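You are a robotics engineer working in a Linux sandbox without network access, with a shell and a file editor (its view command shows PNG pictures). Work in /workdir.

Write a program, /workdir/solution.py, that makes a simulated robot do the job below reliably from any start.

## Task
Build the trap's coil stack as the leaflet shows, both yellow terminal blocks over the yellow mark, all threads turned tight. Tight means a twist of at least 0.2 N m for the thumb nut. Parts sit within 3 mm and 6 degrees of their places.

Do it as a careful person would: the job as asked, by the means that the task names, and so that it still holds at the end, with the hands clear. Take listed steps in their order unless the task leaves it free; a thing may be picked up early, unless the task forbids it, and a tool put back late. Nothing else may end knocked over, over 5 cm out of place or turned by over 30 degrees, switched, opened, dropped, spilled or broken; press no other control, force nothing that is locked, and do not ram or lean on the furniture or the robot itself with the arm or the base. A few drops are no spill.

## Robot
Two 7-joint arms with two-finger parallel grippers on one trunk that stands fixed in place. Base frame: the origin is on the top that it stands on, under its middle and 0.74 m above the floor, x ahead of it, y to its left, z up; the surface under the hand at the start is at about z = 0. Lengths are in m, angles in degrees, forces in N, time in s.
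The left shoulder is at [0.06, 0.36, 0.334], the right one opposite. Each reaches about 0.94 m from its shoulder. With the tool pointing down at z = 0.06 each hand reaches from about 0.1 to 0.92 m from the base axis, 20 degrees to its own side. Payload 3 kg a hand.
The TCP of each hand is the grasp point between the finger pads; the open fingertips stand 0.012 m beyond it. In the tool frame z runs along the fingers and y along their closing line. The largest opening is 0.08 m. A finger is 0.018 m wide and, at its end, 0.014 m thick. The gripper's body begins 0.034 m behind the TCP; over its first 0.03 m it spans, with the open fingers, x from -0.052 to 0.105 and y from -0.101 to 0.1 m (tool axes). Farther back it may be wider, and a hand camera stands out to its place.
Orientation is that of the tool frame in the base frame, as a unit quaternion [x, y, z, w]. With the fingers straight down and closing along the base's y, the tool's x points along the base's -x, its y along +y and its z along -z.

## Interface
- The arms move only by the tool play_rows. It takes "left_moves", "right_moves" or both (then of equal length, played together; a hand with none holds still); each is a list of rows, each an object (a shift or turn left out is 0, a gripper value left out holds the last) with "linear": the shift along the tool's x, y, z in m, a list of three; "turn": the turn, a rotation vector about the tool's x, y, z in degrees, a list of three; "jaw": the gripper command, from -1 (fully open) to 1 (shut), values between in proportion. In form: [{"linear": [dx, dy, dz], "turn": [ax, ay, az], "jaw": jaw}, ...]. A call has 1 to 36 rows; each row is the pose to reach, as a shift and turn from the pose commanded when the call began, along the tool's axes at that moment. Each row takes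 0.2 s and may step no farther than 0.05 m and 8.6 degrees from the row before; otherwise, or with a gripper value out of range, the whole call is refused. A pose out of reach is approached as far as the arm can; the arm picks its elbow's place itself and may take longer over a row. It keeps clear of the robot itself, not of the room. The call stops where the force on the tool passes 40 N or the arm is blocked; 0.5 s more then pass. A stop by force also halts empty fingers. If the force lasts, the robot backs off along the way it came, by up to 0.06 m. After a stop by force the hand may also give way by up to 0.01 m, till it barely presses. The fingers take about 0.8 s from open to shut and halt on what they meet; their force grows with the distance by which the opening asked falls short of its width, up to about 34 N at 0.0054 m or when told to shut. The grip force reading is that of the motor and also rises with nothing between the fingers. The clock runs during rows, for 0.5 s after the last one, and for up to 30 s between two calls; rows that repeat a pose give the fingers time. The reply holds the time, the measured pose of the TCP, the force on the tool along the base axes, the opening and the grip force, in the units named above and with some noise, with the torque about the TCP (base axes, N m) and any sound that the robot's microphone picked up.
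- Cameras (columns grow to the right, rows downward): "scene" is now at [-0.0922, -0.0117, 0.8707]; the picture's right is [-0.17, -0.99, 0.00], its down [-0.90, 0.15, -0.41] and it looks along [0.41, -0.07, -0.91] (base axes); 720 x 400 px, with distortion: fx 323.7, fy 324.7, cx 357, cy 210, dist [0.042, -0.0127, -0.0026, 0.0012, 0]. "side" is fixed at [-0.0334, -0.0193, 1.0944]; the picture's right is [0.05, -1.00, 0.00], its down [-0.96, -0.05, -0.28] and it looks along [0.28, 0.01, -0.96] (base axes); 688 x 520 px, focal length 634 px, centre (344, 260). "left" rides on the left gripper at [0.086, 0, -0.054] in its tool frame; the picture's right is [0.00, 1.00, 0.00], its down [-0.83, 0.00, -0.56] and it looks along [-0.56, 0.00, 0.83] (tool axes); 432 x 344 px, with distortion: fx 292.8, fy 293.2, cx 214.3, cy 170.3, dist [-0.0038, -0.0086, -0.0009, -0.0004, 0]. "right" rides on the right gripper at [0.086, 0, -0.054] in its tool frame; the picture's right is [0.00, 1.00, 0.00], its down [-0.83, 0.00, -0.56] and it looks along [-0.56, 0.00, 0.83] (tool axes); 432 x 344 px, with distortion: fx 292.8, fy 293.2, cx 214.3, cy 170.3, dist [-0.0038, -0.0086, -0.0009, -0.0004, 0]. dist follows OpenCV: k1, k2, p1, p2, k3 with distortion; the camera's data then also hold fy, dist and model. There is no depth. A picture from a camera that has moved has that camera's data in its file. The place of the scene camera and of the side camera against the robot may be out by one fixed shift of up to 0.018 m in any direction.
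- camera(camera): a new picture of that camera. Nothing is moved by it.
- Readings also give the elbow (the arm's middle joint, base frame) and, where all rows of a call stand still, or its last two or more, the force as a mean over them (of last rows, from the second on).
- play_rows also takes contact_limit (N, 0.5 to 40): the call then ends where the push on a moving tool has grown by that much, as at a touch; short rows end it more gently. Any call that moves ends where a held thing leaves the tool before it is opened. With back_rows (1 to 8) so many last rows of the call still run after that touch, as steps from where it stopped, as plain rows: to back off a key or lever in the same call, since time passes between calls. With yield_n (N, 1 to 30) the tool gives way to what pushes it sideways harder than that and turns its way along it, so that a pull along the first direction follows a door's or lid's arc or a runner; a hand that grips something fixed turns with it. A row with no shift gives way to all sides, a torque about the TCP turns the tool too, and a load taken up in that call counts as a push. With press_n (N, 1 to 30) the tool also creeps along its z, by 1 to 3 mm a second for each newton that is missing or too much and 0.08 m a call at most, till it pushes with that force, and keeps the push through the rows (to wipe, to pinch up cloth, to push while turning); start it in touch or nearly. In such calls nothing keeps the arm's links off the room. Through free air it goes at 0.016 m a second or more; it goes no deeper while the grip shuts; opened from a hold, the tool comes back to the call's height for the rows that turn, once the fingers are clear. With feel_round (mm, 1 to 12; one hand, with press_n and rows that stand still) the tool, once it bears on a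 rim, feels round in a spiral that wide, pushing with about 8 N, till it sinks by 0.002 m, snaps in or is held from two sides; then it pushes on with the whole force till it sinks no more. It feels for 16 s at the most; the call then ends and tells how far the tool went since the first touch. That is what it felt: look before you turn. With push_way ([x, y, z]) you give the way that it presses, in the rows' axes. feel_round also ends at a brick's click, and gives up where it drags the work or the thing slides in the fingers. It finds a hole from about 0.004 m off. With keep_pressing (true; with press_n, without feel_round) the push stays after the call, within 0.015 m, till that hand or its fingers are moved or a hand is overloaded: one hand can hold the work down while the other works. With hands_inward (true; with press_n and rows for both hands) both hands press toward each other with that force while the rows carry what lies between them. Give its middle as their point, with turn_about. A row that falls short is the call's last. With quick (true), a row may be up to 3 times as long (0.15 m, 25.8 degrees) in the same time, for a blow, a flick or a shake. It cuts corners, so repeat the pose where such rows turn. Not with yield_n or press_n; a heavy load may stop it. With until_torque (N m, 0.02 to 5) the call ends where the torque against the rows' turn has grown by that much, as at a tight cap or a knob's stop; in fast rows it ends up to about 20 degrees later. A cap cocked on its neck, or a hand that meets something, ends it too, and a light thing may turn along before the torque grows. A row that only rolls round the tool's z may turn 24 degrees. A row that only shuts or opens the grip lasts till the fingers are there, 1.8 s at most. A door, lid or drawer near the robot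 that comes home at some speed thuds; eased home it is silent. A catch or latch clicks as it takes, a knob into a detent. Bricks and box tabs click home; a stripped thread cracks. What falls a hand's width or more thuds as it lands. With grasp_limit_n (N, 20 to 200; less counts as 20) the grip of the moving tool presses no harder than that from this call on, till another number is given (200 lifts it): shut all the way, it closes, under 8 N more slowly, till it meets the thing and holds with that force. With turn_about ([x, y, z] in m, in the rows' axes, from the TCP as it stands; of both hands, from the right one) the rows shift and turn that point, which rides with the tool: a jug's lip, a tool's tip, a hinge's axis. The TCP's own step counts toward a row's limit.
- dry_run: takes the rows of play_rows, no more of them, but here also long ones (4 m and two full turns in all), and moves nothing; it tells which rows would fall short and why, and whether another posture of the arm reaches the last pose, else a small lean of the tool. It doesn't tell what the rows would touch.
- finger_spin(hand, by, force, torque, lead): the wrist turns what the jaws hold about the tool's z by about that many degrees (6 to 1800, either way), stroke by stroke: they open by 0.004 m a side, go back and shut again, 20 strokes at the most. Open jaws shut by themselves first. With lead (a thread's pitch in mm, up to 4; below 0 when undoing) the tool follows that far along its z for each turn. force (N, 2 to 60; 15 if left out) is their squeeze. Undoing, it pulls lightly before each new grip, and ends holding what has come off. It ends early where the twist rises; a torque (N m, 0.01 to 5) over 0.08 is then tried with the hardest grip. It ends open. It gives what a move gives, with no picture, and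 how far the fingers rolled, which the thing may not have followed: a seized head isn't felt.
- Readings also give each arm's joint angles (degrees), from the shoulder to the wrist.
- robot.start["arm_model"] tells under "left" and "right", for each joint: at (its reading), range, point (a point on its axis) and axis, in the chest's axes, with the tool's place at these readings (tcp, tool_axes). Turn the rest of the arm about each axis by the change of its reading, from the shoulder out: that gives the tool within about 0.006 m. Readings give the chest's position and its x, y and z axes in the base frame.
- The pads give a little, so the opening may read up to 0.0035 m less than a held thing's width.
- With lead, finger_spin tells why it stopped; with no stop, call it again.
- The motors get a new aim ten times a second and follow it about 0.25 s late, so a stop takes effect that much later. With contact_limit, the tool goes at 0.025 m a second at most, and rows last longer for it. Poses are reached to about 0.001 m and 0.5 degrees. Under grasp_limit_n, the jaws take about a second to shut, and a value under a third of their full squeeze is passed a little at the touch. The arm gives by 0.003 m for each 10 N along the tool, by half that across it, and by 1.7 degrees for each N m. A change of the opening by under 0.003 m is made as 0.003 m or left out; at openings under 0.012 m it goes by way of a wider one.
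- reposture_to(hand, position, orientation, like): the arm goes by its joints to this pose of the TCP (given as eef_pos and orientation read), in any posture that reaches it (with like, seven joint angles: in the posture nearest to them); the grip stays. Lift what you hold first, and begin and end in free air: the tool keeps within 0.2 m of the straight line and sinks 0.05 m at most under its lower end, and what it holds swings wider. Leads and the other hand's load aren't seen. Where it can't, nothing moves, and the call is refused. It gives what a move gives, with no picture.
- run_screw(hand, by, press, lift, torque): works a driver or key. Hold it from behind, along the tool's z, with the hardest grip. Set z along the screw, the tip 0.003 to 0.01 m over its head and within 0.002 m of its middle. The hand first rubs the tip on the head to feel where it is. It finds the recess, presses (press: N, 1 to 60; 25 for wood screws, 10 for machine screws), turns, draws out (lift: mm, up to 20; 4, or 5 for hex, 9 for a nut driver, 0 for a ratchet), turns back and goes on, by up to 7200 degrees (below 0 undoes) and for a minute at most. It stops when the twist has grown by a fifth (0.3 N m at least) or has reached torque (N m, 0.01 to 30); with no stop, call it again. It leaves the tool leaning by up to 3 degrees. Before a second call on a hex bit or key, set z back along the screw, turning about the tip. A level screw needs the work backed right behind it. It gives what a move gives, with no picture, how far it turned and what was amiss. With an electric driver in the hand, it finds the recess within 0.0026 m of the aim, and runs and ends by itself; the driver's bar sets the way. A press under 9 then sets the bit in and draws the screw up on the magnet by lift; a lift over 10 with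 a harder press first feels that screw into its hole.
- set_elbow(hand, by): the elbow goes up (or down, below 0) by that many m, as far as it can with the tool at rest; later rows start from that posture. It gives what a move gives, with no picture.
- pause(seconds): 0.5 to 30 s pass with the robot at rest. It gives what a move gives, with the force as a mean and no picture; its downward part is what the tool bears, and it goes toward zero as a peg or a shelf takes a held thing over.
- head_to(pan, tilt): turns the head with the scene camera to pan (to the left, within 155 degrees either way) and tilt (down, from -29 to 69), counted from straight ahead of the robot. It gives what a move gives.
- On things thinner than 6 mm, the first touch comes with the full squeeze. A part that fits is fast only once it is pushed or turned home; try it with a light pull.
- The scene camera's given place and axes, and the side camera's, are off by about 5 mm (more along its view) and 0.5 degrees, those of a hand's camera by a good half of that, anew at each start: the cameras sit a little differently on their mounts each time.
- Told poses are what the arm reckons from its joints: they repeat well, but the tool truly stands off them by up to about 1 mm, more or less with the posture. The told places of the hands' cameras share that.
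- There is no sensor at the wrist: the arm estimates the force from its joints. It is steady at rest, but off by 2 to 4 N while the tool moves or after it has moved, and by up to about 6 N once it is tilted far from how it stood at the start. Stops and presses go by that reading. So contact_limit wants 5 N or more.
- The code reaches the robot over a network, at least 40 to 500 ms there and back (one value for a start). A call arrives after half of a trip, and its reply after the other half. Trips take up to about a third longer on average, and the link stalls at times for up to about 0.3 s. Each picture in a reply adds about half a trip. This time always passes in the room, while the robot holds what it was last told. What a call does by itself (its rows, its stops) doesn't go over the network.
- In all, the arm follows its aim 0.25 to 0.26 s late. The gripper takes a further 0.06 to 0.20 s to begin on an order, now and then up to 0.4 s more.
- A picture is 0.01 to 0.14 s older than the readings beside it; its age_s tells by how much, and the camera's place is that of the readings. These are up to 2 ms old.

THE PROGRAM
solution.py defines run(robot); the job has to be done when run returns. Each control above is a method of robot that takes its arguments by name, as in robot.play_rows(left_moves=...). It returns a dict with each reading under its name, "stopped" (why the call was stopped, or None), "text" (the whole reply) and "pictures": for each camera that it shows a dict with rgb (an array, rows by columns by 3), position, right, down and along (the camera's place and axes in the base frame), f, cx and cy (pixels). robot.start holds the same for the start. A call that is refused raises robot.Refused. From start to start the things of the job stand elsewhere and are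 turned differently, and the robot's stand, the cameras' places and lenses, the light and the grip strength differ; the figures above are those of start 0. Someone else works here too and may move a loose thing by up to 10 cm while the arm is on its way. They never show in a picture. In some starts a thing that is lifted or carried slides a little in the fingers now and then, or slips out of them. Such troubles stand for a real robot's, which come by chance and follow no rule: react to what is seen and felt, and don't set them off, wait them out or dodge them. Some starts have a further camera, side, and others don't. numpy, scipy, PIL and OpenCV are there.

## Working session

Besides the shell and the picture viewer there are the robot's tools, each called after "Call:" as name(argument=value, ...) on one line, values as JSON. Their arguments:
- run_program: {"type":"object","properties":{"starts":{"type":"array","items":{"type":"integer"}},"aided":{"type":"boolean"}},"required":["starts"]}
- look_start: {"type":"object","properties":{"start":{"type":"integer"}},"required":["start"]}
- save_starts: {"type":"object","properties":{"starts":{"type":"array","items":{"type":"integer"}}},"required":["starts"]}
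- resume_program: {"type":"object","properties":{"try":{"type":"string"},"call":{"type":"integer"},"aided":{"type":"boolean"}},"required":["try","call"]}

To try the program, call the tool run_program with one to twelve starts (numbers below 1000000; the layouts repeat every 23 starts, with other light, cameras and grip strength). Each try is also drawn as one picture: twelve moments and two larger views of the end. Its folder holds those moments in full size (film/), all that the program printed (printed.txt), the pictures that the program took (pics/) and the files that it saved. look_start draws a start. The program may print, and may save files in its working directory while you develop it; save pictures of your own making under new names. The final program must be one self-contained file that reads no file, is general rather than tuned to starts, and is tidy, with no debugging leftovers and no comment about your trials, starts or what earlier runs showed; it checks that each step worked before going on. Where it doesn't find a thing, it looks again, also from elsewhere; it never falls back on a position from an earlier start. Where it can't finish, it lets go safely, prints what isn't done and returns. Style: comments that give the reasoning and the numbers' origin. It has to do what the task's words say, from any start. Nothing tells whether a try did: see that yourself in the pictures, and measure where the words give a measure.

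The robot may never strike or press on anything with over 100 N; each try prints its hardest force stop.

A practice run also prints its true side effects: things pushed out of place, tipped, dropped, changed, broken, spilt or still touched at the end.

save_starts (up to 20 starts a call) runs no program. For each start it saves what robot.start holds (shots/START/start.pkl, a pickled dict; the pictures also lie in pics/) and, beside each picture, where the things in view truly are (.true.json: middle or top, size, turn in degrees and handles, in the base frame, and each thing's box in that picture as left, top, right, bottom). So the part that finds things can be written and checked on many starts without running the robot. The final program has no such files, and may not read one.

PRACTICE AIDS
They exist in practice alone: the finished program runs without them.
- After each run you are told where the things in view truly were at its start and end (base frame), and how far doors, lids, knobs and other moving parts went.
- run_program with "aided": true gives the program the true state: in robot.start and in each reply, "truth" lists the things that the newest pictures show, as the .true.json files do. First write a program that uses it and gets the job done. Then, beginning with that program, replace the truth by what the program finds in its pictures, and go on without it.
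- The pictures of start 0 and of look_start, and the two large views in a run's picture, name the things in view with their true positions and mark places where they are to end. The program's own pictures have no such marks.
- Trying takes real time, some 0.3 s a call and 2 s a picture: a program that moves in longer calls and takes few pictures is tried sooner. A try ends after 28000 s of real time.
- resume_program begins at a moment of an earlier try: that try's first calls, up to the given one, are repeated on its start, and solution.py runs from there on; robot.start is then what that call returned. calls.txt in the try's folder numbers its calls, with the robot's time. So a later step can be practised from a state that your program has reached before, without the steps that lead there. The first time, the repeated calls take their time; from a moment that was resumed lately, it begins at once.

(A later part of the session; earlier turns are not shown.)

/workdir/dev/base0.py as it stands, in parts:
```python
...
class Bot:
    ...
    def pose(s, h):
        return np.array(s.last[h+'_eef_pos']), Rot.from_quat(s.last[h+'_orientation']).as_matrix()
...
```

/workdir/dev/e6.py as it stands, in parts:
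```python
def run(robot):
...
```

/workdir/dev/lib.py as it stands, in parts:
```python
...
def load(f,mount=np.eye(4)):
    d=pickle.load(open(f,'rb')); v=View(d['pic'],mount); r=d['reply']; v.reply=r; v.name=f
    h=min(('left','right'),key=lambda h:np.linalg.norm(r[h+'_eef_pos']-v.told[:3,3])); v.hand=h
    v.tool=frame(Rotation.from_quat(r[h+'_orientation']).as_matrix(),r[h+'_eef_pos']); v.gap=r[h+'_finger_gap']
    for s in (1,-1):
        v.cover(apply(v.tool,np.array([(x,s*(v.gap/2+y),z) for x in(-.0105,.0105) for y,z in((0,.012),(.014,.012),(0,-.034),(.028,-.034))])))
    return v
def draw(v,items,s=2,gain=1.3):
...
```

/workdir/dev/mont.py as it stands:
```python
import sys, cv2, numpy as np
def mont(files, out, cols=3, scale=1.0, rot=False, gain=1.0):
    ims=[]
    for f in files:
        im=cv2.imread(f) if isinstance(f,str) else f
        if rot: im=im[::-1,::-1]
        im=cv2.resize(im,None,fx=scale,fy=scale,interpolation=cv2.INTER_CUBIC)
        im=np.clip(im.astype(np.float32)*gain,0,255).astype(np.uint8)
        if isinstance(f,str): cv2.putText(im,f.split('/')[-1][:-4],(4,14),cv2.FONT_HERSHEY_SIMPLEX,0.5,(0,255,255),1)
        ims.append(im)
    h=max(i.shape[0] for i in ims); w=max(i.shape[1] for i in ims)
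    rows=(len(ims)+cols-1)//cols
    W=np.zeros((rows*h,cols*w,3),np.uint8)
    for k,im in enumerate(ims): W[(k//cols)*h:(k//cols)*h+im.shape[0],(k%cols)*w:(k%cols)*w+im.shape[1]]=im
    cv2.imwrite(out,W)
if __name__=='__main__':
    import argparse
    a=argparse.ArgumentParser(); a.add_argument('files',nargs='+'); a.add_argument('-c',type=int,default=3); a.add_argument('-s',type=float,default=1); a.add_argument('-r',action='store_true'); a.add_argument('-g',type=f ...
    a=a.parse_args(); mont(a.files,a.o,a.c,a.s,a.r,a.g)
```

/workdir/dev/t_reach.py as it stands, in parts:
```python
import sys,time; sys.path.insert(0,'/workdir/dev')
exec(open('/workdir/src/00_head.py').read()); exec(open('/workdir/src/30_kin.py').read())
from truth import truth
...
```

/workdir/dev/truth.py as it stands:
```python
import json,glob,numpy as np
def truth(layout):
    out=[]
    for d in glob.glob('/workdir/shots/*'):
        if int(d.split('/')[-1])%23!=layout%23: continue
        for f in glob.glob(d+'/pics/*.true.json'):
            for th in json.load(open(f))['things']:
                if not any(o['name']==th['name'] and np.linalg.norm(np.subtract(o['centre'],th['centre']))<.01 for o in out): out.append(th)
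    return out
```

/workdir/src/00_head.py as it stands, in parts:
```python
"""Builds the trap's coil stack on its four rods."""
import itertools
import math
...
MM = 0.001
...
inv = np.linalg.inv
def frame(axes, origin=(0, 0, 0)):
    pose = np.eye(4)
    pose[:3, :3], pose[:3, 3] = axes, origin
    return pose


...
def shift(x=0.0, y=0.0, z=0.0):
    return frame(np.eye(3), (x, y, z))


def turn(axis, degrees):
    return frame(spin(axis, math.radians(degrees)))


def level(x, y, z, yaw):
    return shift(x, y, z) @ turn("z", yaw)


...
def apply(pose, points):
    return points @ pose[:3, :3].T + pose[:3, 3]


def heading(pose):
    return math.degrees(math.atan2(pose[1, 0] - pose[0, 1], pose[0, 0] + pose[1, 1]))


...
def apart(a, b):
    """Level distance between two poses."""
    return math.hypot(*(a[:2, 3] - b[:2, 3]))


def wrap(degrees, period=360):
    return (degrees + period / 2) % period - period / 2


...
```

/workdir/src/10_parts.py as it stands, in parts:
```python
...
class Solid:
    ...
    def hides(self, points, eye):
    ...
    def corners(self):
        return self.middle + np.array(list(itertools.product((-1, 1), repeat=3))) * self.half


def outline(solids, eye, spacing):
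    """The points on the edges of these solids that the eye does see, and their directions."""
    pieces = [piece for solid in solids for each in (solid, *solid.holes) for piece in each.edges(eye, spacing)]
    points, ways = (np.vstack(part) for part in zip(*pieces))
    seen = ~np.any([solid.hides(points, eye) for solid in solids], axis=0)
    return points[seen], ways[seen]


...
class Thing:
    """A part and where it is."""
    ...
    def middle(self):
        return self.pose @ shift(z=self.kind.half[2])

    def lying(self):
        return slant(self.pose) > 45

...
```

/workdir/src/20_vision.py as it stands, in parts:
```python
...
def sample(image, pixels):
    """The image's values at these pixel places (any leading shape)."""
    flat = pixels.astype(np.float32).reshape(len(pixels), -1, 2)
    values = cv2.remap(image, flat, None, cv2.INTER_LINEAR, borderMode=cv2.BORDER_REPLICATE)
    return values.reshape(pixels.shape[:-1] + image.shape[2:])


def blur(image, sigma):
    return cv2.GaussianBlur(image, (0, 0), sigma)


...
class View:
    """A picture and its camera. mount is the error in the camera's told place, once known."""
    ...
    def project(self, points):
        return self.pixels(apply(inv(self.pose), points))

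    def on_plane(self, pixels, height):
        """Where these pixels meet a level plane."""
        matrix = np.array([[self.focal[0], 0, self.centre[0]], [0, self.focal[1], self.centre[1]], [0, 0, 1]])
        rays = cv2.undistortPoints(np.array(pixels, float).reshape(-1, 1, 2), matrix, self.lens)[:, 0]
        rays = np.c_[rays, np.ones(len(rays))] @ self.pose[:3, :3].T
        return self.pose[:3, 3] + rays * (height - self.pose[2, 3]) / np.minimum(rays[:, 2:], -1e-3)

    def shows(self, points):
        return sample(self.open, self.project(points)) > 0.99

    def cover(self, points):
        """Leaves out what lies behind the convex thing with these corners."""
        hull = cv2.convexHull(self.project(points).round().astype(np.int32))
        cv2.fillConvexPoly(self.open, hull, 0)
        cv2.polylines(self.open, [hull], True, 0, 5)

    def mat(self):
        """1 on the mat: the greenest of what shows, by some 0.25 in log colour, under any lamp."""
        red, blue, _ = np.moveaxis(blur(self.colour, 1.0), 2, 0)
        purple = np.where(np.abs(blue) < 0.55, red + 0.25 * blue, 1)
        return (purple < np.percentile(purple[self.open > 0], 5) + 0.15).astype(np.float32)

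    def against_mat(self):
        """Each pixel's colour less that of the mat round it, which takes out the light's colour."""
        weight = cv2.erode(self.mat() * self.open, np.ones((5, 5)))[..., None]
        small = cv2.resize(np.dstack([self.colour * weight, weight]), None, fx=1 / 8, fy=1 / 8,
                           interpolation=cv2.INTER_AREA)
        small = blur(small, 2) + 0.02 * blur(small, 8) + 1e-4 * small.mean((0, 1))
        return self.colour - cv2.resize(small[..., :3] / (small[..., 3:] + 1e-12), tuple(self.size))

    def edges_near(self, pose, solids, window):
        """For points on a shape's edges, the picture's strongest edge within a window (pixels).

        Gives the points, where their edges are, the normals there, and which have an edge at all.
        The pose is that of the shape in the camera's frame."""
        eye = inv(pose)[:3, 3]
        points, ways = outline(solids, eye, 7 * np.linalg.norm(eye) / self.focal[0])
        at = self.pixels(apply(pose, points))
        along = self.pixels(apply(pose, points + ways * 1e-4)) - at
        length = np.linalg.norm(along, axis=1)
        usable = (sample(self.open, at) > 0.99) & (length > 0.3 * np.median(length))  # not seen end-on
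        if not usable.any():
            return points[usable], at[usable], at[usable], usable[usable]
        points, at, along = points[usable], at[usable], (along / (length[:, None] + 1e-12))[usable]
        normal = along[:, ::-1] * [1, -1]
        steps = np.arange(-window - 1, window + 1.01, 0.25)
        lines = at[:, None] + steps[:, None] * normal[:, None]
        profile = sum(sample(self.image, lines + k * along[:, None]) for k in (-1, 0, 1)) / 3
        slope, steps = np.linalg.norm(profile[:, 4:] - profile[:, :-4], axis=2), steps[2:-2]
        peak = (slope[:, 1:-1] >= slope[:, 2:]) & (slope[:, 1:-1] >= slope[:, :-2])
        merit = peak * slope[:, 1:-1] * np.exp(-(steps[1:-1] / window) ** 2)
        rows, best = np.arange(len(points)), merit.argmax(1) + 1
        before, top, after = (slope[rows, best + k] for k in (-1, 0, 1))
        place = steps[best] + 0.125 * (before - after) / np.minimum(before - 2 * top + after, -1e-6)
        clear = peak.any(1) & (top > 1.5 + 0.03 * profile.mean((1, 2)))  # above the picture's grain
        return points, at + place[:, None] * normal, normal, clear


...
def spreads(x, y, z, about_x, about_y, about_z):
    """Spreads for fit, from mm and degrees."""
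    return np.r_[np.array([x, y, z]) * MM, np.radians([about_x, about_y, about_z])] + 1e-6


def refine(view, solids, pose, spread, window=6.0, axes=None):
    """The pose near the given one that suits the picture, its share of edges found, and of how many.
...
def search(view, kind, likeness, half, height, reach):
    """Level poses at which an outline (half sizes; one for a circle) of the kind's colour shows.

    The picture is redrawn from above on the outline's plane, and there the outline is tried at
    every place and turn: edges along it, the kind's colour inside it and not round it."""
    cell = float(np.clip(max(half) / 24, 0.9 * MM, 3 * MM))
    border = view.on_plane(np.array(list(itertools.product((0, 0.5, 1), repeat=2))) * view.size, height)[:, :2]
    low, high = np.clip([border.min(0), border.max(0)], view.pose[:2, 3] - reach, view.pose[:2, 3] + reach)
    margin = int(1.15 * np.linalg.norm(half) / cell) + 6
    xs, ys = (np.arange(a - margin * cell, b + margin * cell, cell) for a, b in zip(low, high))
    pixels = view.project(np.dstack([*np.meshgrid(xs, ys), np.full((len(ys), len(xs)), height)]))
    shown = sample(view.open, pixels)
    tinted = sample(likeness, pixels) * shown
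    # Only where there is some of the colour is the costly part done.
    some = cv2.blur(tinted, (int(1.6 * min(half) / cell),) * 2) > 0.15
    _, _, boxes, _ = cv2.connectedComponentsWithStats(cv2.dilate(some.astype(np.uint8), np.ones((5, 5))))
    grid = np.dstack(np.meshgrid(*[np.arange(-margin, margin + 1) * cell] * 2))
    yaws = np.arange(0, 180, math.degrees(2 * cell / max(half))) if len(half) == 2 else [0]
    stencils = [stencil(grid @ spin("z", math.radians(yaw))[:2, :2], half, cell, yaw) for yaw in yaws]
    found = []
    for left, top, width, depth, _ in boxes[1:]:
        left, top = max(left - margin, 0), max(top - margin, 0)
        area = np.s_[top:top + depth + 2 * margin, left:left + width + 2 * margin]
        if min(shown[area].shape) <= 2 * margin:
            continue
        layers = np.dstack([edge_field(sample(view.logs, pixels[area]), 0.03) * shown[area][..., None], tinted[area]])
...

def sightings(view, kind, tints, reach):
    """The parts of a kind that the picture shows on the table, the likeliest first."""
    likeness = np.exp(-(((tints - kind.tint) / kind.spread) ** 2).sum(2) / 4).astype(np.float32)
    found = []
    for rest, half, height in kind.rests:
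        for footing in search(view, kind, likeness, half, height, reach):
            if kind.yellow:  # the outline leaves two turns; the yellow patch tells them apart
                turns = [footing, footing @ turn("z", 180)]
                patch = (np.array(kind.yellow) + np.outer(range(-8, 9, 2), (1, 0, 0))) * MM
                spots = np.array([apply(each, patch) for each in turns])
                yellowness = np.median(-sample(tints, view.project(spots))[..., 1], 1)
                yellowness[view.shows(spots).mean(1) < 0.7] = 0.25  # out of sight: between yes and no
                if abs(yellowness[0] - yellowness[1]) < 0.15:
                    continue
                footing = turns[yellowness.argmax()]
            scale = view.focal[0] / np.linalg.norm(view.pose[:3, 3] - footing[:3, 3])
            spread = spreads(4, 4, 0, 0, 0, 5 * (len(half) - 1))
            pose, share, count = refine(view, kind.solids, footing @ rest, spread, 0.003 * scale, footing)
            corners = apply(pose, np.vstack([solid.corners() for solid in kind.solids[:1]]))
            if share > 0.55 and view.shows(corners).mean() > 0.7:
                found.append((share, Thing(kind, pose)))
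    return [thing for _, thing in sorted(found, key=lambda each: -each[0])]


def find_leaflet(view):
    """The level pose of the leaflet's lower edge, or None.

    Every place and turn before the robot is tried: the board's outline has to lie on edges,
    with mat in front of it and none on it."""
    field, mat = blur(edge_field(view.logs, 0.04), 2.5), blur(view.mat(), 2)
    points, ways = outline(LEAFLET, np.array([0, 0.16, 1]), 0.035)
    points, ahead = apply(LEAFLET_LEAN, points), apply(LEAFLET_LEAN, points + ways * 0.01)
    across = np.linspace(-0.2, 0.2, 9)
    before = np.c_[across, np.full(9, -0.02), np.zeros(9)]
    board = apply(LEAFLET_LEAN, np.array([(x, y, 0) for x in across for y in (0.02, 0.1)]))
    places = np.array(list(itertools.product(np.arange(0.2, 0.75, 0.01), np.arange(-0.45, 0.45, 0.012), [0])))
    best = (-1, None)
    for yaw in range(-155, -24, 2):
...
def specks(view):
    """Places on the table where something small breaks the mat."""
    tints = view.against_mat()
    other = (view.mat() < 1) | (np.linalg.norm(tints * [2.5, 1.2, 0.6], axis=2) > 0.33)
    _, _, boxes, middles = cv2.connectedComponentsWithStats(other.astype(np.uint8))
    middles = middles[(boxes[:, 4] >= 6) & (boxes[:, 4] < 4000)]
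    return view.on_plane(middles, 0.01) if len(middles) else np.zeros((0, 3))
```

```bash
cd /workdir; cat > dev/t_sight.py <<'E'
exec(open('/workdir/dev/lib.py').read())
B=pickle.load(open('/workdir/dev/bases.pkl','rb'))
ims=[];import collections;stat=collections.Counter()
for s in sorted(int(d.split('/')[-1]) for d in glob.glob('/workdir/shots/*')):
  st=pickle.load(open(f'/workdir/shots/{s}/start.pkl','rb')); T=truth(s)
  lf=[t for t in T if t['name']=='leaflet'][0]; F=level(*lf['centre'][:2],0,lf['yaw'])@shift(y=-.0965)
  for h in ('left','right'):
    v=View(st['pictures'][h]); tool=frame(Rotation.from_quat(st[h+'_orientation']).as_matrix(),st[h+'_eef_pos'])
    for sd in (1,-1): v.cover(apply(tool,np.array([(x,sd*(.04+y),z) for x in(-.0105,.0105) for y,z in((0,.012),(.014,.012),(0,-.034),(.028,-.034))])))
    v.cover(apply(F@LEAFLET_LEAN,LEAFLET[0].corners()))
    exp=[t for t in T if t['name'] in [k.name for k in KINDS] and v.shows(np.array([t['centre']])+np.array([[a*max(t['size'])/2,b*max(t['size'])/2,0] for a in(-1,1) for b in(-1,1)])).all()]
    t0=time.time(); tints=v.against_mat(); found=[x for k in KINDS for x in sightings(v,k,tints,.6)]; dt=time.time()-t0
    out=[];bad=False
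    for x in found:
        m=[t for t in T if t['name']==x.kind.name and np.hypot(*(x.pose[:2,3]-t['centre'][:2]))<.015]
        if m:
            dy=wrap(heading(x.pose)-m[0]['yaw'],x.kind.period) if x.kind.period else 0
            stat[x.kind.name,'ok']+=1
            if m[0] in exp: exp.remove(m[0])
            if abs(dy)>3 or x.lying(): out.append(('YAW',x.kind.name,round(dy),x.lying())); bad=True
        else:
            near=min((np.hypot(*(x.pose[:2,3]-t['centre'][:2])),t['name']) for t in T)
            if near[0]<.07 and near[1][-4:] in('coil','adle','late') and x.kind.radius<.05 or apart(x.pose,B[s%23])<.11: continue
            out.append(('FALSE',x.kind.name,x.pose[:2,3],x.lying(),near[1],round(near[0],3))); stat[x.kind.name,'false']+=1; bad=True
    for t in exp: out.append(('MISS',t['name'])); stat[t['name'],'miss']+=1; bad=True
    if bad: print(s,h,round(dt,1),out); ims.append(draw(v,[(x.kind.solids,x.pose,x.kind.name[:8]) for x in found],1.3))
print(sorted(stat.items()))
mont(ims[:12],'/workdir/pics/m.png',3)
E
time python dev/t_sight.py
```

```text
0 right 5.1 [('FALSE', 'red coil', array([ 0.463, -0.211]), False, 'blue coil', np.float64(0.003)), ('FALSE', 'clamp plate', array([ 0.463, -0.212]), False, 'blue coil', np.float64(0.003))]
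1 left 4.7 [('FALSE', 'thumb nut', array([0.702, 0.357]), False, 'ruler', np.float64(0.143)), ('YAW', 'spacer sleeve', 0, True)]
1 right 5.2 [('FALSE', 'clamp plate', array([ 0.509, -0.259]), False, 'blue coil', np.float64(0.007)), ('YAW', 'spacer sleeve', 0, True), ('YAW', 'spacer sleeve', 0, True)]
2 left 5.8 [('FALSE', 'clamp plate', array([0.397, 0.383]), False, 'cell cradle', np.float64(0.002)), ('FALSE', 'glass cell', array([0.653, 0.835]), False, 'spacer sleeve', np.float64(0.295)), ('FALSE', 'thumb nut', array([0.704, 0.457]), False, 'spacer sleeve', np.float64(0.188)), ('FALSE', 'thumb nut', array([0.704, 0.457]), False, 'spacer sleeve', np.float64(0.188)), ('FALSE', 'spacer sleeve', array([0.447, 0.54 ]), True, 'glass cell', np.float64(0.025))]
4 left 5.3 [('FALSE', 'glass cell', array([0.671, 0.099]), False, 'leaflet', np.float64(0.207))]
6 left 5.5 [('FALSE', 'glass cell', array([0.671, 0.726]), False, 'glass cell', np.float64(0.337)), ('FALSE', 'thumb nut', array([0.692, 0.636]), False, 'glass cell', np.float64(0.268)), ('FALSE', 'spacer sleeve', array([0.538, 0.419]), True, 'glass cell', np.float64(0.004))]
7 left 4.9 [('FALSE', 'spacer sleeve', array([0.803, 0.07 ]), True, 'leaflet', np.float64(0.318))]
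7 right 5.4 [('FALSE', 'red coil', array([ 0.462, -0.511]), False, 'blue coil', np.float64(0.004)), ('FALSE', 'clamp plate', array([ 0.463, -0.511]), False, 'blue coil', np.float64(0.003)), ('FALSE', 'glass cell', array([ 0.688, -0.695]), False, 'blue coil', np.float64(0.287)), ('FALSE', 'spacer sleeve', array([ 0.71 , -0.711]), True, 'blue coil', np.float64(0.315)), ('FALSE', 'spacer sleeve', array([ 0.71 , -0.711]), True, 'blue coil', np.float64(0.315)), ('FALSE', 'spacer sleeve', array([ 0.676, -0.693]), False, 'blue coil', np.float64(0.277)), ('FALSE', 'spacer sleeve', array([ 0.676, -0.693]), False, 'blue coil', np.float64(0.277))]
8 left 5.0 [('FALSE', 'thumb nut', array([0.692, 0.393]), False, 'spacer sleeve', np.float64(0.414)), ('YAW', 'spacer sleeve', 0, True), ('YAW', 'spacer sleeve', 0, True), ('FALSE', 'spacer sleeve', array([ 0.462, -0.069]), True, 'spacer sleeve', np.float64(0.024))]
8 right 5.2 [('FALSE', 'red coil', array([ 0.396, -0.457]), False, 'blue coil', np.float64(0.006)), ('FALSE', 'spacer sleeve', array([ 0.74 , -0.721]), True, 'thumb nut', np.float64(0.384))]
9 left 4.7 [('FALSE', 'thumb nut', array([0.471, 0.412]), False, 'spacer sleeve', np.float64(0.006)), ('FALSE', 'spacer sleeve', array([0.734, 0.349]), True, 'leaflet', np.float64(0.2)), ('YAW', 'spacer sleeve', 0, True)]
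10 left 6.0 [('FALSE', 'thumb nut', array([0.679, 0.741]), False, 'spacer sleeve', np.float64(0.251)), ('FALSE', 'thumb nut', array([0.679, 0.741]), False, 'spacer sleeve', np.float64(0.251))]
10 right 4.2 [('FALSE', 'spacer sleeve', array([ 0.965, -0.175]), True, 'thumb nut', np.float64(0.417))]
11 left 5.1 [('FALSE', 'spacer sleeve', array([0.718, 0.153]), True, 'leaflet', np.float64(0.199))]
12 left 5.8 [('FALSE', 'spacer sleeve', array([0.709, 0.39 ]), True, 'spacer sleeve', np.float64(0.02)), ('FALSE', 'spacer sleeve', array([0.711, 0.386]), True, 'spacer sleeve', np.float64(0.023))]
12 right 5.9 [('FALSE', 'clamp plate', array([0.652, 0.249]), False, 'cell cradle', np.float64(0.0))]
13 left 5.6 [('FALSE', 'spacer sleeve', array([0.688, 0.118]), True, 'leaflet', np.float64(0.201))]
15 left 5.2 [('FALSE', 'clamp plate', array([0.43 , 0.338]), False, 'cell cradle', np.float64(0.002)), ('FALSE', 'thumb nut', array([0.683, 0.631]), False, 'glass cell', np.float64(0.267)), ('FALSE', 'thumb nut', array([0.698, 0.455]), False, 'spacer sleeve', np.float64(0.237)), ('FALSE', 'spacer sleeve', array([0.73, 0.27]), True, 'leaflet', np.float64(0.198))]
17 left 5.2 [('FALSE', 'glass cell', array([0.79 , 0.401]), False, 'spacer sleeve', np.float64(0.275))]
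18 right 5.3 [('FALSE', 'red coil', array([ 0.551, -0.495]), False, 'blue coil', np.float64(0.006)), ('FALSE', 'glass cell', array([ 0.687, -0.691]), False, 'tape measure', np.float64(0.011))]
19 left 5.9 [('FALSE', 'glass cell', array([0.61 , 0.677]), False, 'ruler', np.float64(0.23)), ('FALSE', 'glass cell', array([0.641, 0.191]), False, 'leaflet', np.float64(0.212)), ('FALSE', 'spacer sleeve', array([0.676, 0.168]), True, 'leaflet', np.float64(0.201))]
20 left 5.1 [('FALSE', 'clamp plate', array([0.573, 0.273]), False, 'cell cradle', np.float64(0.005)), ('FALSE', 'spacer sleeve', array([0.676, 0.048]), True, 'leaflet', np.float64(0.2))]
20 right 4.8 [('FALSE', 'red coil', array([ 0.409, -0.296]), False, 'blue coil', np.float64(0.002)), ('FALSE', 'clamp plate', array([ 0.409, -0.296]), False, 'blue coil', np.float64(0.002)), ('FALSE', 'spacer sleeve', array([ 0.719, -0.616]), True, 'tape measure', np.float64(0.046)), ('FALSE', 'spacer sleeve', array([ 0.719, -0.616]), True, 'tape measure', np.float64(0.046)), ('FALSE', 'spacer sleeve', array([ 0.683, -0.595]), False, 'tape measure', np.float64(0.016)), ('FALSE', 'spacer sleeve', array([ 0.683, -0.595]), False, 'tape measure', np.float64(0.016))]
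21 left 5.2 [('FALSE', 'clamp plate', array([0.576, 0.435]), False, 'cell cradle', np.float64(0.006)), ('FALSE', 'glass cell', array([0.603, 0.295]), False, 'cell cradle', np.float64(0.143)), ('FALSE', 'thumb nut', array([0.673, 0.732]), False, 'ruler', np.float64(0.135)), ('FALSE', 'spacer sleeve', array([0.443, 0.518]), True, 'spacer sleeve', np.float64(0.016)), ('FALSE', 'spacer sleeve', array([0.686, 0.273]), True, 'cell cradle', np.float64(0.194))]
22 left 6.0 [('FALSE', 'glass cell', array([0.687, 0.277]), False, 'leaflet', np.float64(0.214)), ('FALSE', 'glass cell', array([0.494, 0.821]), False, 'glass cell', np.float64(0.321)), ('FALSE', 'thumb nut', array([0.681, 0.738]), False, 'glass cell', np.float64(0.315)), ('FALSE', 'spacer sleeve', array([0.659, 0.273]), True, 'leaflet', np.float64(0.206)), ('FALSE', 'spacer sleeve', array([0.722, 0.251]), True, 'leaflet', np.float64(0.199)), ('FALSE', 'spacer sleeve', array([0.71 , 0.281]), False, 'leaflet', np.float64(0.224)), ('FALSE', 'spacer sleeve', array([0.648, 0.274]), True, 'spacer sleeve', np.float64(0.203)), ('FALSE', 'spacer sleeve', array([0.633, 0.275]), True, 'spacer sleeve', np.float64(0.191))]
23 right 5.1 [('FALSE', 'spacer sleeve', array([ 0.746, -0.263]), True, 'leaflet', np.float64(0.225))]
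24 left 4.6 [('FALSE', 'glass cell', array([0.777, 0.402]), False, 'ruler', np.float64(0.125)), ('FALSE', 'spacer sleeve', array([0.476, 0.388]), True, 'glass cell', np.float64(0.028))]
35 left 6.8 [('FALSE', 'thumb nut', array([0.624, 0.314]), False, 'cell cradle', np.float64(0.07))]
35 right 5.3 [('FALSE', 'clamp plate', array([0.652, 0.254]), False, 'cell cradle', np.float64(0.005)), ('FALSE', 'spacer sleeve', array([0.466, 0.15 ]), True, 'spacer sleeve', np.float64(0.044)), ('FALSE', 'spacer sleeve', array([0.699, 0.41 ]), True, 'spacer sleeve', np.float64(0.018))]
47 left 5.7 [('FALSE', 'thumb nut', array([0.685, 0.639]), False, 'ruler', np.float64(0.14)), ('FALSE', 'thumb nut', array([0.705, 0.356]), False, 'ruler', np.float64(0.144)), ('FALSE', 'spacer sleeve', array([0.477, 0.391]), True, 'glass cell', np.float64(0.025)), ('FALSE', 'spacer sleeve', array([0.484, 0.388]), True, 'glass cell', np.float64(0.025))]
58 right 6.4 [('FALSE', 'clamp plate', array([0.653, 0.246]), False, 'cell cradle', np.float64(0.003))]
1000 left 5.2 [('FALSE', 'glass cell', array([0.66, 0.63]), False, 'ruler', np.float64(0.234)), ('FALSE', 'glass cell', array([0.71 , 0.629]), False, 'ruler', np.float64(0.229))]
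1001 left 6.3 [('FALSE', 'spacer sleeve', array([0.531, 0.52 ]), True, 'spacer sleeve', np.float64(0.021)), ('FALSE', 'spacer sleeve', array([0.705, 0.391]), True, 'spacer sleeve', np.float64(0.016))]
1001 right 4.4 [('FALSE', 'clamp plate', array([0.652, 0.249]), False, 'cell cradle', np.float64(0.0))]
1002 left 6.0 [('FALSE', 'glass cell', array([ 0.805, -0.093]), False, 'leaflet', np.float64(0.229)), ('FALSE', 'glass cell', array([ 0.802, -0.114]), False, 'leaflet', np.float64(0.231))]
1002 right 6.6 [('FALSE', 'spacer sleeve', array([ 0.784, -0.185]), True, 'leaflet', np.float64(0.244)), ('FALSE', 'spacer sleeve', array([ 0.764, -0.175]), True, 'leaflet', np.float64(0.222)), ('FALSE', 'spacer sleeve', array([ 0.783, -0.152]), True, 'leaflet', np.float64(0.226))]
[(('blue coil', 'ok'), 4), (('cell cradle', 'ok'), 12), (('clamp plate', 'false'), 12), (('glass cell', 'false'), 16), (('glass cell', 'ok'), 13), (('red coil', 'false'), 5), (('red coil', 'ok'), 4), (('spacer sleeve', 'false'), 40), (('spacer sleeve', 'ok'), 40), (('thumb nut', 'false'), 15), (('thumb nut', 'ok'), 9)]
real	5m15.281s
user	5m8.418s
sys	0m8.481s
```

```bash
cd /workdir; cat > dev/t_prof.py <<'E'
exec(open('/workdir/dev/lib.py').read())
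import cProfile,pstats
st=pickle.load(open('/workdir/shots/20/start.pkl','rb'))
v=View(st['pictures']['right'])
def f():
    tints=v.against_mat()
    for k in KINDS:
        t=time.time(); n=len(sightings(v,k,tints,.6)); print(k.name,n,round(time.time()-t,2))
cProfile.run('f()','/tmp/p'); pstats.Stats('/tmp/p').sort_stats('cumtime').print_stats(18)
E
python dev/t_prof.py | cut -c1-150; ls runs/00[4-9]*/*.pkl | wc -l; python - <<'E'
import sys; sys.path.insert(0,'/workdir/dev')
exec(open('/workdir/dev/lib.py').read())
P=[]
for s in range(23):
    T=truth(s); lf=[t for t in T if t['name']=='leaflet'][0]; F=level(*lf['centre'][:2],0,lf['yaw'])@shift(y=-.0965)
    P+=[apply(inv(F),np.array(t['centre'])) for t in T if t['name'] in [k.name for k in KINDS]]
P=np.array(P); print(P.min(0),P.max(0),len(P))
E
```

```text
red coil 1 0.53
blue coil 1 0.69
cell cradle 1 0.5
clamp plate 0 0.67
glass cell 2 1.74
thumb nut 2 0.22
spacer sleeve 3 2.55
Sun Dec 27 05:39:57 2026    /tmp/p

         344929 function calls in 6.909 seconds

   Ordered by: cumulative time
   List reduced from 236 to 18 due to restriction <18>

   ncalls  tottime  percall  cumtime  percall filename:lineno(function)
        1    0.000    0.000    6.909    6.909 {built-in method builtins.exec}
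        1    0.000    0.000    6.908    6.908 <string>:1(<module>)
        1    0.000    0.000    6.908    6.908 /workdir/dev/t_prof.py:5(f)
        7    0.029    0.004    6.897    0.985 /workdir/src/20_vision.py:204(sightings)
        8    0.022    0.003    6.395    0.799 /workdir/src/20_vision.py:155(search)
      594    5.646    0.010    5.646    0.010 {matchTemplate}
       29    0.000    0.000    0.450    0.016 /workdir/src/20_vision.py:145(refine)
       29    0.019    0.001    0.449    0.015 /workdir/src/20_vision.py:111(fit)
      174    0.022    0.000    0.312    0.002 /workdir/src/20_vision.py:83(edges_near)
     1625    0.212    0.000    0.259    0.000 /workdir/src/20_vision.py:41(pixels)
     8445    0.248    0.000    0.248    0.000 {method 'reduce' of 'numpy.ufunc' objects}
       30    0.001    0.000    0.226    0.008 /workdir/src/20_vision.py:50(project)
      174    0.004    0.000    0.217    0.001 /workdir/src/10_parts.py:63(outline)
       43    0.029    0.001    0.160    0.004 /workdir/src/20_vision.py:15(edge_field)
     4650    0.002    0.000    0.155    0.000 {method 'sum' of 'numpy.ndarray' objects}
      217    0.051    0.000    0.111    0.001 /workdir/src/20_vision.py:190(stencil)
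      846    0.019    0.000    0.111    0.000 /workdir/src/10_parts.py:15(edges)


126
[-0.6   -0.489  0.008] [0.539 0.081 0.014] 294
```

```bash
cd /workdir; python - <<'E'
p='src/20_vision.py'; s=open(p).read()
a=s.index('    def mat(self):'); b=s.index('    def edges_near(')
s=s[:a]+'''    @functools.cached_property
    def mat(self):
        """1 on the mat: the greenest of what shows, by some 0.25 in log colour, under any lamp."""
        red, blue, _ = np.moveaxis(blur(self.colour, 1.0), 2, 0)
        purple = np.where(np.abs(blue) < 0.55, red + 0.25 * blue, 1)
        return (purple < np.percentile(purple[self.open > 0], 5) + 0.15).astype(np.float32)

    @functools.cached_property
    def tints(self):
        """Each pixel's colour less that of the mat round it, which takes out the light's colour."""
        weight = cv2.erode(self.mat * self.open, np.ones((5, 5)))[..., None]
        small = cv2.resize(np.dstack([self.colour * weight, weight]), None, fx=1 / 8, fy=1 / 8,
                           interpolation=cv2.INTER_AREA)
        small = blur(small, 2) + 0.02 * blur(small, 8) + 1e-4 * small.mean((0, 1))
        return self.colour - cv2.resize(small[..., :3] / (small[..., 3:] + 1e-12), tuple(self.size))

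    @functools.cached_property
    def strange(self):
        """From 0 on the mat to 1 on other things. Brightness counts least, because of shadows."""
        return np.clip(np.linalg.norm(self.tints * np.float32([16, 7, 2.5]), axis=2) - 1, 0, 1)

'''+s[b:]
s=s.replace("view.mat()","view.mat")
a=s.index('def sightings('); b=s.index('def find_leaflet(')
s=s[:a]+'''def sightings(view, kind, reach):
    """The parts of a kind that the picture shows on the table, each with its merit."""
    likeness = np.exp(-(((view.tints - kind.tint) / kind.spread) ** 2).sum(2) / 4).astype(np.float32) * view.strange
    found = []
    for rest, half, height in kind.rests:
        for footing in search(view, kind, likeness, half, height, reach):
            if kind.yellow:  # the outline leaves two turns; the yellow patch tells them apart
                turns = [footing, footing @ turn("z", 180)]
                patch = (np.array(kind.yellow) + np.outer(range(-8, 9, 2), (1, 0, 0))) * MM
                spots = np.array([apply(each, patch) for each in turns])
                yellowness = np.median(-sample(view.tints, view.project(spots))[..., 1], 1)
                yellowness[view.shows(spots).mean(1) < 0.7] = 0.25  # out of sight: between yes and no
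                if abs(yellowness[0] - yellowness[1]) < 0.15:
                    continue
                footing = turns[yellowness.argmax()]
            scale = view.focal[0] / np.linalg.norm(view.pose[:3, 3] - footing[:3, 3])
            spread = spreads(4, 4, 0, 0, 0, 5 * (len(half) - 1))
            pose, share, _ = refine(view, kind.solids, footing @ rest, spread, 0.003 * scale, footing)
            found.append(((share, *looks(view, kind, pose, likeness)), Thing(kind, pose)))
    return found


def looks(view, kind, pose, likeness):
    """Of a part at this pose: how much of it shows, has its colour, is not mat, and has mat round it."""
    eye = apply(inv(pose), view.pose[:3, 3])
    rim = view.project(apply(pose, outline(kind.solids, eye, 0.002)[0]))
    low, high = rim.min(0) - 6, rim.max(0) + 6
    pixels = np.dstack(np.meshgrid(*(np.linspace(a, b, 48) for a, b in zip(low, high))))
    far = apply(inv(pose), view.on_plane(pixels, -0.01))
    first, *others = [solid.hides(far, eye).reshape(48, 48) for solid in kind.solids]
    body = np.any([first, *others], 0)
    shown = sample(view.open, pixels) > 0.99
    around = (cv2.dilate(body.astype(np.uint8), np.ones((9, 9))) > cv2.dilate(body.astype(np.uint8), np.ones((3, 3))))
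    around &= shown
    own = (first & ~np.any([np.zeros_like(first), *others], 0)) & shown
    if own.sum() < 10 or around.sum() < 10:
        return 0, 0, 0, 0, np.zeros(3)
    strange = sample(view.strange, pixels)
    return (shown[body].mean(), sample(likeness, pixels)[own].mean(), strange[body & shown].mean(),
            1 - strange[around].mean(), np.median(sample(view.tints, pixels)[own], 0))


'''+s[b:]
s=s.replace("    cell = float(np.clip(max(half) / 24, 0.9 * MM, 3 * MM))\n","    cell = float(max(max(half) / 22, (view.pose[2, 3] - height) / view.focal[0], 0.8 * MM))\n")
s=s.replace("math.degrees(2 * cell / max(half))","math.degrees(2.5 * cell / max(half))")
s=s.replace("""    tints = view.against_mat()
    other = (view.mat < 1) | (np.linalg.norm(tints * [2.5, 1.2, 0.6], axis=2) > 0.33)
""","""    other = view.strange > 0.8
""")
open(p,'w').write(s)
p='src/00_head.py'; s=open(p).read(); s=s.replace("import itertools","import functools\nimport itertools"); open(p,'w').write(s)
E
cat > dev/t_sight.py <<'E'
exec(open('/workdir/dev/lib.py').read())
B=pickle.load(open('/workdir/dev/bases.pkl','rb'))
rows=[];part=int(sys.argv[1])
def prep(v,T):
    lf=[t for t in T if t['name']=='leaflet'][0]; F=level(*lf['centre'][:2],0,lf['yaw'])@shift(y=-.0965)
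    c=apply(F@LEAFLET_LEAN,LEAFLET[0].corners())
    if apply(inv(v.pose),c)[:,2].min()>.02: v.cover(c)
    px=np.dstack(np.meshgrid(np.arange(0,v.size[0],4),np.arange(0,v.size[1],4))); P=apply(inv(F),v.on_plane(px,0)).reshape(*px.shape[:2],3)
    v.open*=cv2.resize(((P[...,1]<.19)&(abs(P[...,0])<.75)).astype(np.float32),tuple(v.size),interpolation=cv2.INTER_NEAREST)
def views():
  for s in sorted(int(d.split('/')[-1]) for d in glob.glob('/workdir/shots/*')):
    st=pickle.load(open(f'/workdir/shots/{s}/start.pkl','rb'))
    for h in ('left','right'):
        v=View(st['pictures'][h]); tool=frame(Rotation.from_quat(st[h+'_orientation']).as_matrix(),st[h+'_eef_pos'])
        for sd in (1,-1): v.cover(apply(tool,np.array([(x,sd*(.04+y),z) for x in(-.0105,.0105) for y,z in((0,.012),(.014,.012),(0,-.034),(.028,-.034))])))
        yield s,f'{s}{h}',v
  for f in sorted(glob.glob('/workdir/runs/00[4-6]*/*.pkl'))+sorted(glob.glob('/workdir/runs/00[7-9]*/*_pre.pkl')):
    try: v=load(f)
    except Exception as e: continue
    if v.size[0]==432: yield 0,f[14:17]+f.split('/')[-1][:-4],v
tt=[]
for k,(s,name,v) in enumerate(views()):
    if k%2!=part: continue
    T=truth(s); prep(v,T)
    if v.open.mean()<.05: continue
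    exp=[t for t in T if t['name'] in [k.name for k in KINDS] and v.shows(np.array([t['centre']])+np.array([[a*max(t['size'])/2,b*max(t['size'])/2,0] for a in(-1,1) for b in(-1,1)])).all()]
    t0=time.time(); found=[x for k in KINDS for x in sightings(v,k,.6)]; tt.append(time.time()-t0)
    for f,x in found:
        m=[t for t in T if t['name']==x.kind.name and np.hypot(*(x.pose[:2,3]-t['centre'][:2]))<.009 and not x.lying()]
        near=min((np.hypot(*(x.middle()[:2,3]-t['centre'][:2]))-max(t['size'])/2,t['name']) for t in T if t['name']!='leaflet')
        if m and m[0] in exp: exp.remove(m[0])
        rows.append((name,x.kind.name,x.lying(),bool(m),near[1] if near[0]<.01 else 'base' if apart(x.pose,B[s%23])<.11 else '-',f))
    for t in exp: print('MISS',name,t['name'])
print(np.mean(tt),max(tt)); pickle.dump(rows,open(f'/tmp/rows{part}.pkl','wb'))
E
export OMP_NUM_THREADS=1; (python dev/t_sight.py 0 & python dev/t_sight.py 1; wait)
cat > dev/t_rows.py <<'E'
import pickle,numpy as np
np.set_printoptions(precision=2,suppress=True,linewidth=200)
R=pickle.load(open('/tmp/rows0.pkl','rb'))+pickle.load(open('/tmp/rows1.pkl','rb'))
for k in sorted({r[1] for r in R}):
    T=np.array([[*r[5][:5],*r[5][5]] for r in R if r[1]==k and r[3]])
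    print(k,len(T)); 
    if len(T): print('  min',T.min(0),'\n  p10',np.percentile(T,10,axis=0),'\n  med',np.median(T,0),'\n  max',T.max(0))
    F=sorted([r for r in R if r[1]==k and not r[3] and r[5][0]>.5 and r[5][1]>.6],key=lambda r:-r[5][0]*r[5][2]*r[5][4])
    for r in F[:7]: print('   F',r[0],r[2],r[4],np.array(r[5][:5]),r[5][5])
E
python dev/t_rows.py
```

```text
MISS 005v007_cradle blue coil
MISS 005v007_cradle thumb nut
MISS 005v007_cradle thumb nut
MISS 005v007_cradle thumb nut
MISS 005v007_cradle thumb nut
MISS 005v013_hand thumb nut
MISS 005v015_hand thumb nut
MISS 006v001_tip glass cell
MISS 006v005_blue blue coil
MISS 006v013_cell thumb nut
MISS 006v015_red clamp plate
MISS 006v017_leafside thumb nut
MISS 006v017_leafside thumb nut
MISS 006v017_leafside thumb nut
1.3401367142796516 5.077960252761841
MISS 005v014_hand thumb nut
MISS 005v016_hand thumb nut
MISS 006v002_tip glass cell
MISS 006v004_blue spacer sleeve
MISS 006v012_post thumb nut
MISS 006v014_cell spacer sleeve
MISS 006v014_cell spacer sleeve
MISS 006v014_cell spacer sleeve
MISS 009v013_clamp_pre spacer sleeve
1.39879809319973 5.065534830093384
blue coil 22
  min [ 0.36  0.4   0.42  0.88  0.87 -0.25  0.36 -0.64] 
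  p10 [ 0.43  0.49  0.72  0.94  0.89 -0.23  0.61 -0.54] 
  med [ 0.69  0.99  0.8   0.99  0.98 -0.17  0.75 -0.44] 
  max [ 0.91  1.    0.89  1.    1.   -0.02  0.81 -0.15]
   F 006v005_blue False clamp plate [0.56 1.   0.35 0.82 0.52] [ 0.07  0.42 -0.73]
   F 006v014_cell False - [0.51 1.   0.49 1.   0.1 ] [-0.06  0.37 -0.64]
cell cradle 34
  min [ 0.34  0.13  0.62  0.94  0.44  0.29 -0.13 -0.04] 
  p10 [ 0.43  0.43  0.83  0.99  0.88  0.35 -0.11  0.1 ] 
  med [ 0.84  1.    0.91  1.    1.    0.37 -0.1   0.2 ] 
  max [ 0.99  1.    0.96  1.    1.    0.41 -0.04  0.27]
   F 009v013_clamp_pre False clamp plate [0.57 1.   0.54 0.98 0.98] [ 0.3  -0.02 -0.45]
   F 004v012_clamp False clamp plate [0.62 1.   0.43 0.98 1.  ] [ 0.28  0.02 -0.54]
   F 005v019_clamp False clamp plate [0.51 1.   0.58 0.98 0.76] [ 0.33 -0.03 -0.36]
   F 006v014_cell False - [0.52 1.   0.11 0.84 0.33] [ 0.78  0.   -0.59]
clamp plate 14
  min [ 0.39  0.23  0.46  0.83  0.32  0.07 -0.03 -1.04] 
  p10 [ 0.42  0.36  0.51  0.9   0.62  0.18 -0.01 -0.86] 
  med [ 0.72  1.    0.66  0.98  0.97  0.21  0.08 -0.62] 
  max [ 0.82  1.    0.83  1.    1.    0.4   0.44 -0.42]
   F 2left False cell cradle [0.75 0.96 0.22 1.   0.94] [ 0.35 -0.09  0.19]
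   F 1001left False cell cradle [0.82 0.97 0.19 1.   1.  ] [ 0.4  -0.11  0.21]
   F 58right False cell cradle [0.68 1.   0.23 1.   0.98] [ 0.34 -0.1   0.2 ]
   F 12right False cell cradle [0.76 1.   0.21 1.   0.97] [ 0.35 -0.11  0.21]
   F 20left False cell cradle [0.72 1.   0.21 1.   0.97] [ 0.36 -0.09  0.18]
   F 12left False cell cradle [0.79 0.92 0.19 1.   0.99] [ 0.39 -0.12  0.24]
   F 1001right False cell cradle [0.74 1.   0.2  1.   0.99] [ 0.37 -0.1   0.21]
glass cell 23
  min [ 0.52  0.49  0.41  0.5   0.95  0.04  0.1  -0.04] 
  p10 [0.71 0.8  0.61 0.79 0.95 0.07 0.14 0.03] 
  med [0.86 1.   0.74 0.86 1.   0.13 0.2  0.19] 
  max [1.   1.   0.87 1.   1.   0.23 0.27 0.52]
   F 35right False base [0.79 0.63 0.92 1.   0.68] [0.16 0.23 0.12]
   F 5left False - [0.86 0.69 0.65 0.99 0.76] [0.25 0.18 0.07]
   F 35right False base [0.63 0.61 0.87 1.   0.75] [0.18 0.19 0.23]
   F 4left False - [0.63 0.81 0.76 0.98 0.66] [0.2  0.21 0.03]
   F 8right False base [0.6  0.9  0.7  0.86 0.61] [0.15 0.23 0.13]
   F 5left False - [0.64 0.61 0.65 0.98 0.6 ] [0.24 0.19 0.05]
   F 7right False base [0.59 0.93 0.63 0.73 0.59] [0.18 0.22 0.01]
red coil 13
  min [ 0.31  0.44  0.57  0.97  0.46  0.77 -0.08 -1.23] 
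  p10 [ 0.45  0.57  0.65  0.98  0.56  1.01 -0.03 -1.1 ] 
  med [ 0.77  1.    0.71  1.    0.9   1.26  0.05 -0.91] 
  max [ 0.89  1.    0.9   1.    1.    1.59  0.44 -0.45]
   F 20right False blue coil [0.84 0.88 0.11 1.   0.99] [-0.11  0.65 -0.34]
   F 0right False blue coil [0.83 1.   0.12 0.98 0.87] [-0.1   0.51 -0.26]
   F 7right False blue coil [0.83 1.   0.09 1.   1.  ] [-0.18  0.75 -0.43]
   F 005v017_shut False blue coil [0.79 1.   0.1  0.99 0.91] [-0.13  0.61 -0.32]
   F 18right False blue coil [0.83 1.   0.09 1.   1.  ] [-0.25  0.78 -0.49]
   F 1right False blue coil [0.86 0.96 0.08 1.   0.97] [-0.18  0.76 -0.45]
   F 005v004_base False blue coil [0.62 1.   0.11 0.99 0.94] [-0.23  0.8  -0.58]
spacer sleeve 74
  min [ 0.5   0.46  0.34  0.86  0.2   0.09  0.06 -0.28] 
  p10 [ 0.76  0.89  0.51  0.91  0.63  0.13  0.11 -0.13] 
  med [0.89 1.   0.66 0.96 0.89 0.18 0.15 0.1 ] 
  max [1.   1.   0.88 1.   0.99 0.39 0.24 0.78]
   F 1001left True spacer sleeve [0.71 1.   0.7  0.94 0.78] [0.18 0.17 0.06]
   F 9left True spacer sleeve [0.63 1.   0.63 0.77 0.94] [0.18 0.1  0.12]
   F 35left True spacer sleeve [0.61 1.   0.6  0.83 0.99] [0.14 0.16 0.11]
   F 10left True spacer sleeve [0.57 1.   0.67 0.86 0.94] [0.19 0.13 0.05]
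   F 1right True spacer sleeve [0.58 1.   0.64 0.85 0.9 ] [0.17 0.13 0.1 ]
   F 1001right True spacer sleeve [0.8  1.   0.46 0.66 0.9 ] [ 0.16  0.09 -0.07]
   F 12left True spacer sleeve [0.61 1.   0.71 0.95 0.75] [0.18 0.18 0.09]
thumb nut 41
  min [ 0.    0.2   0.41  0.81  0.44  0.21 -0.54 -0.43] 
  p10 [ 0.53  0.21  0.62  1.    0.48  0.37 -0.51 -0.15] 
  med [ 0.9   1.    0.78  1.    0.71  0.42 -0.45 -0.01] 
  max [ 1.    1.    0.89  1.    1.    0.47 -0.17  0.33]
   F 004v014_nut False thumb nut [0.56 1.   0.62 0.77 0.78] [ 0.37 -0.45 -0.18]
   F 58left False - [0.54 0.91 0.79 0.99 0.45] [ 0.4  -0.57  0.26]
   F 005v004_base False thumb nut [0.51 1.   0.55 0.7  0.67] [ 0.32 -0.52 -0.38]
   F 004v020_cell False ruler [0.51 1.   0.74 0.99 0.49] [ 0.39 -0.53  0.33]
   F 35left False - [0.51 0.94 0.84 0.97 0.42] [ 0.39 -0.59  0.29]
   F 21left False ruler [0.53 1.   0.78 0.89 0.44] [ 0.4  -0.66  0.32]
   F 47left False ruler [0.53 1.   0.77 0.89 0.41] [ 0.38 -0.6   0.27]
```

```bash
cd /workdir; python dev/mont.py runs/005*/v007_cradle.png runs/005*/v013_hand.png runs/006*/v001_tip.png runs/006*/v005_blue.png runs/006*/v013_cell.png runs/006*/v015_red.png runs/006*/v014_cell.png runs/006*/v012_post.png runs/009*/v013_clamp_pre.png -c 3 -g 1.4 -s 1.2
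```

```text
(no output)
```

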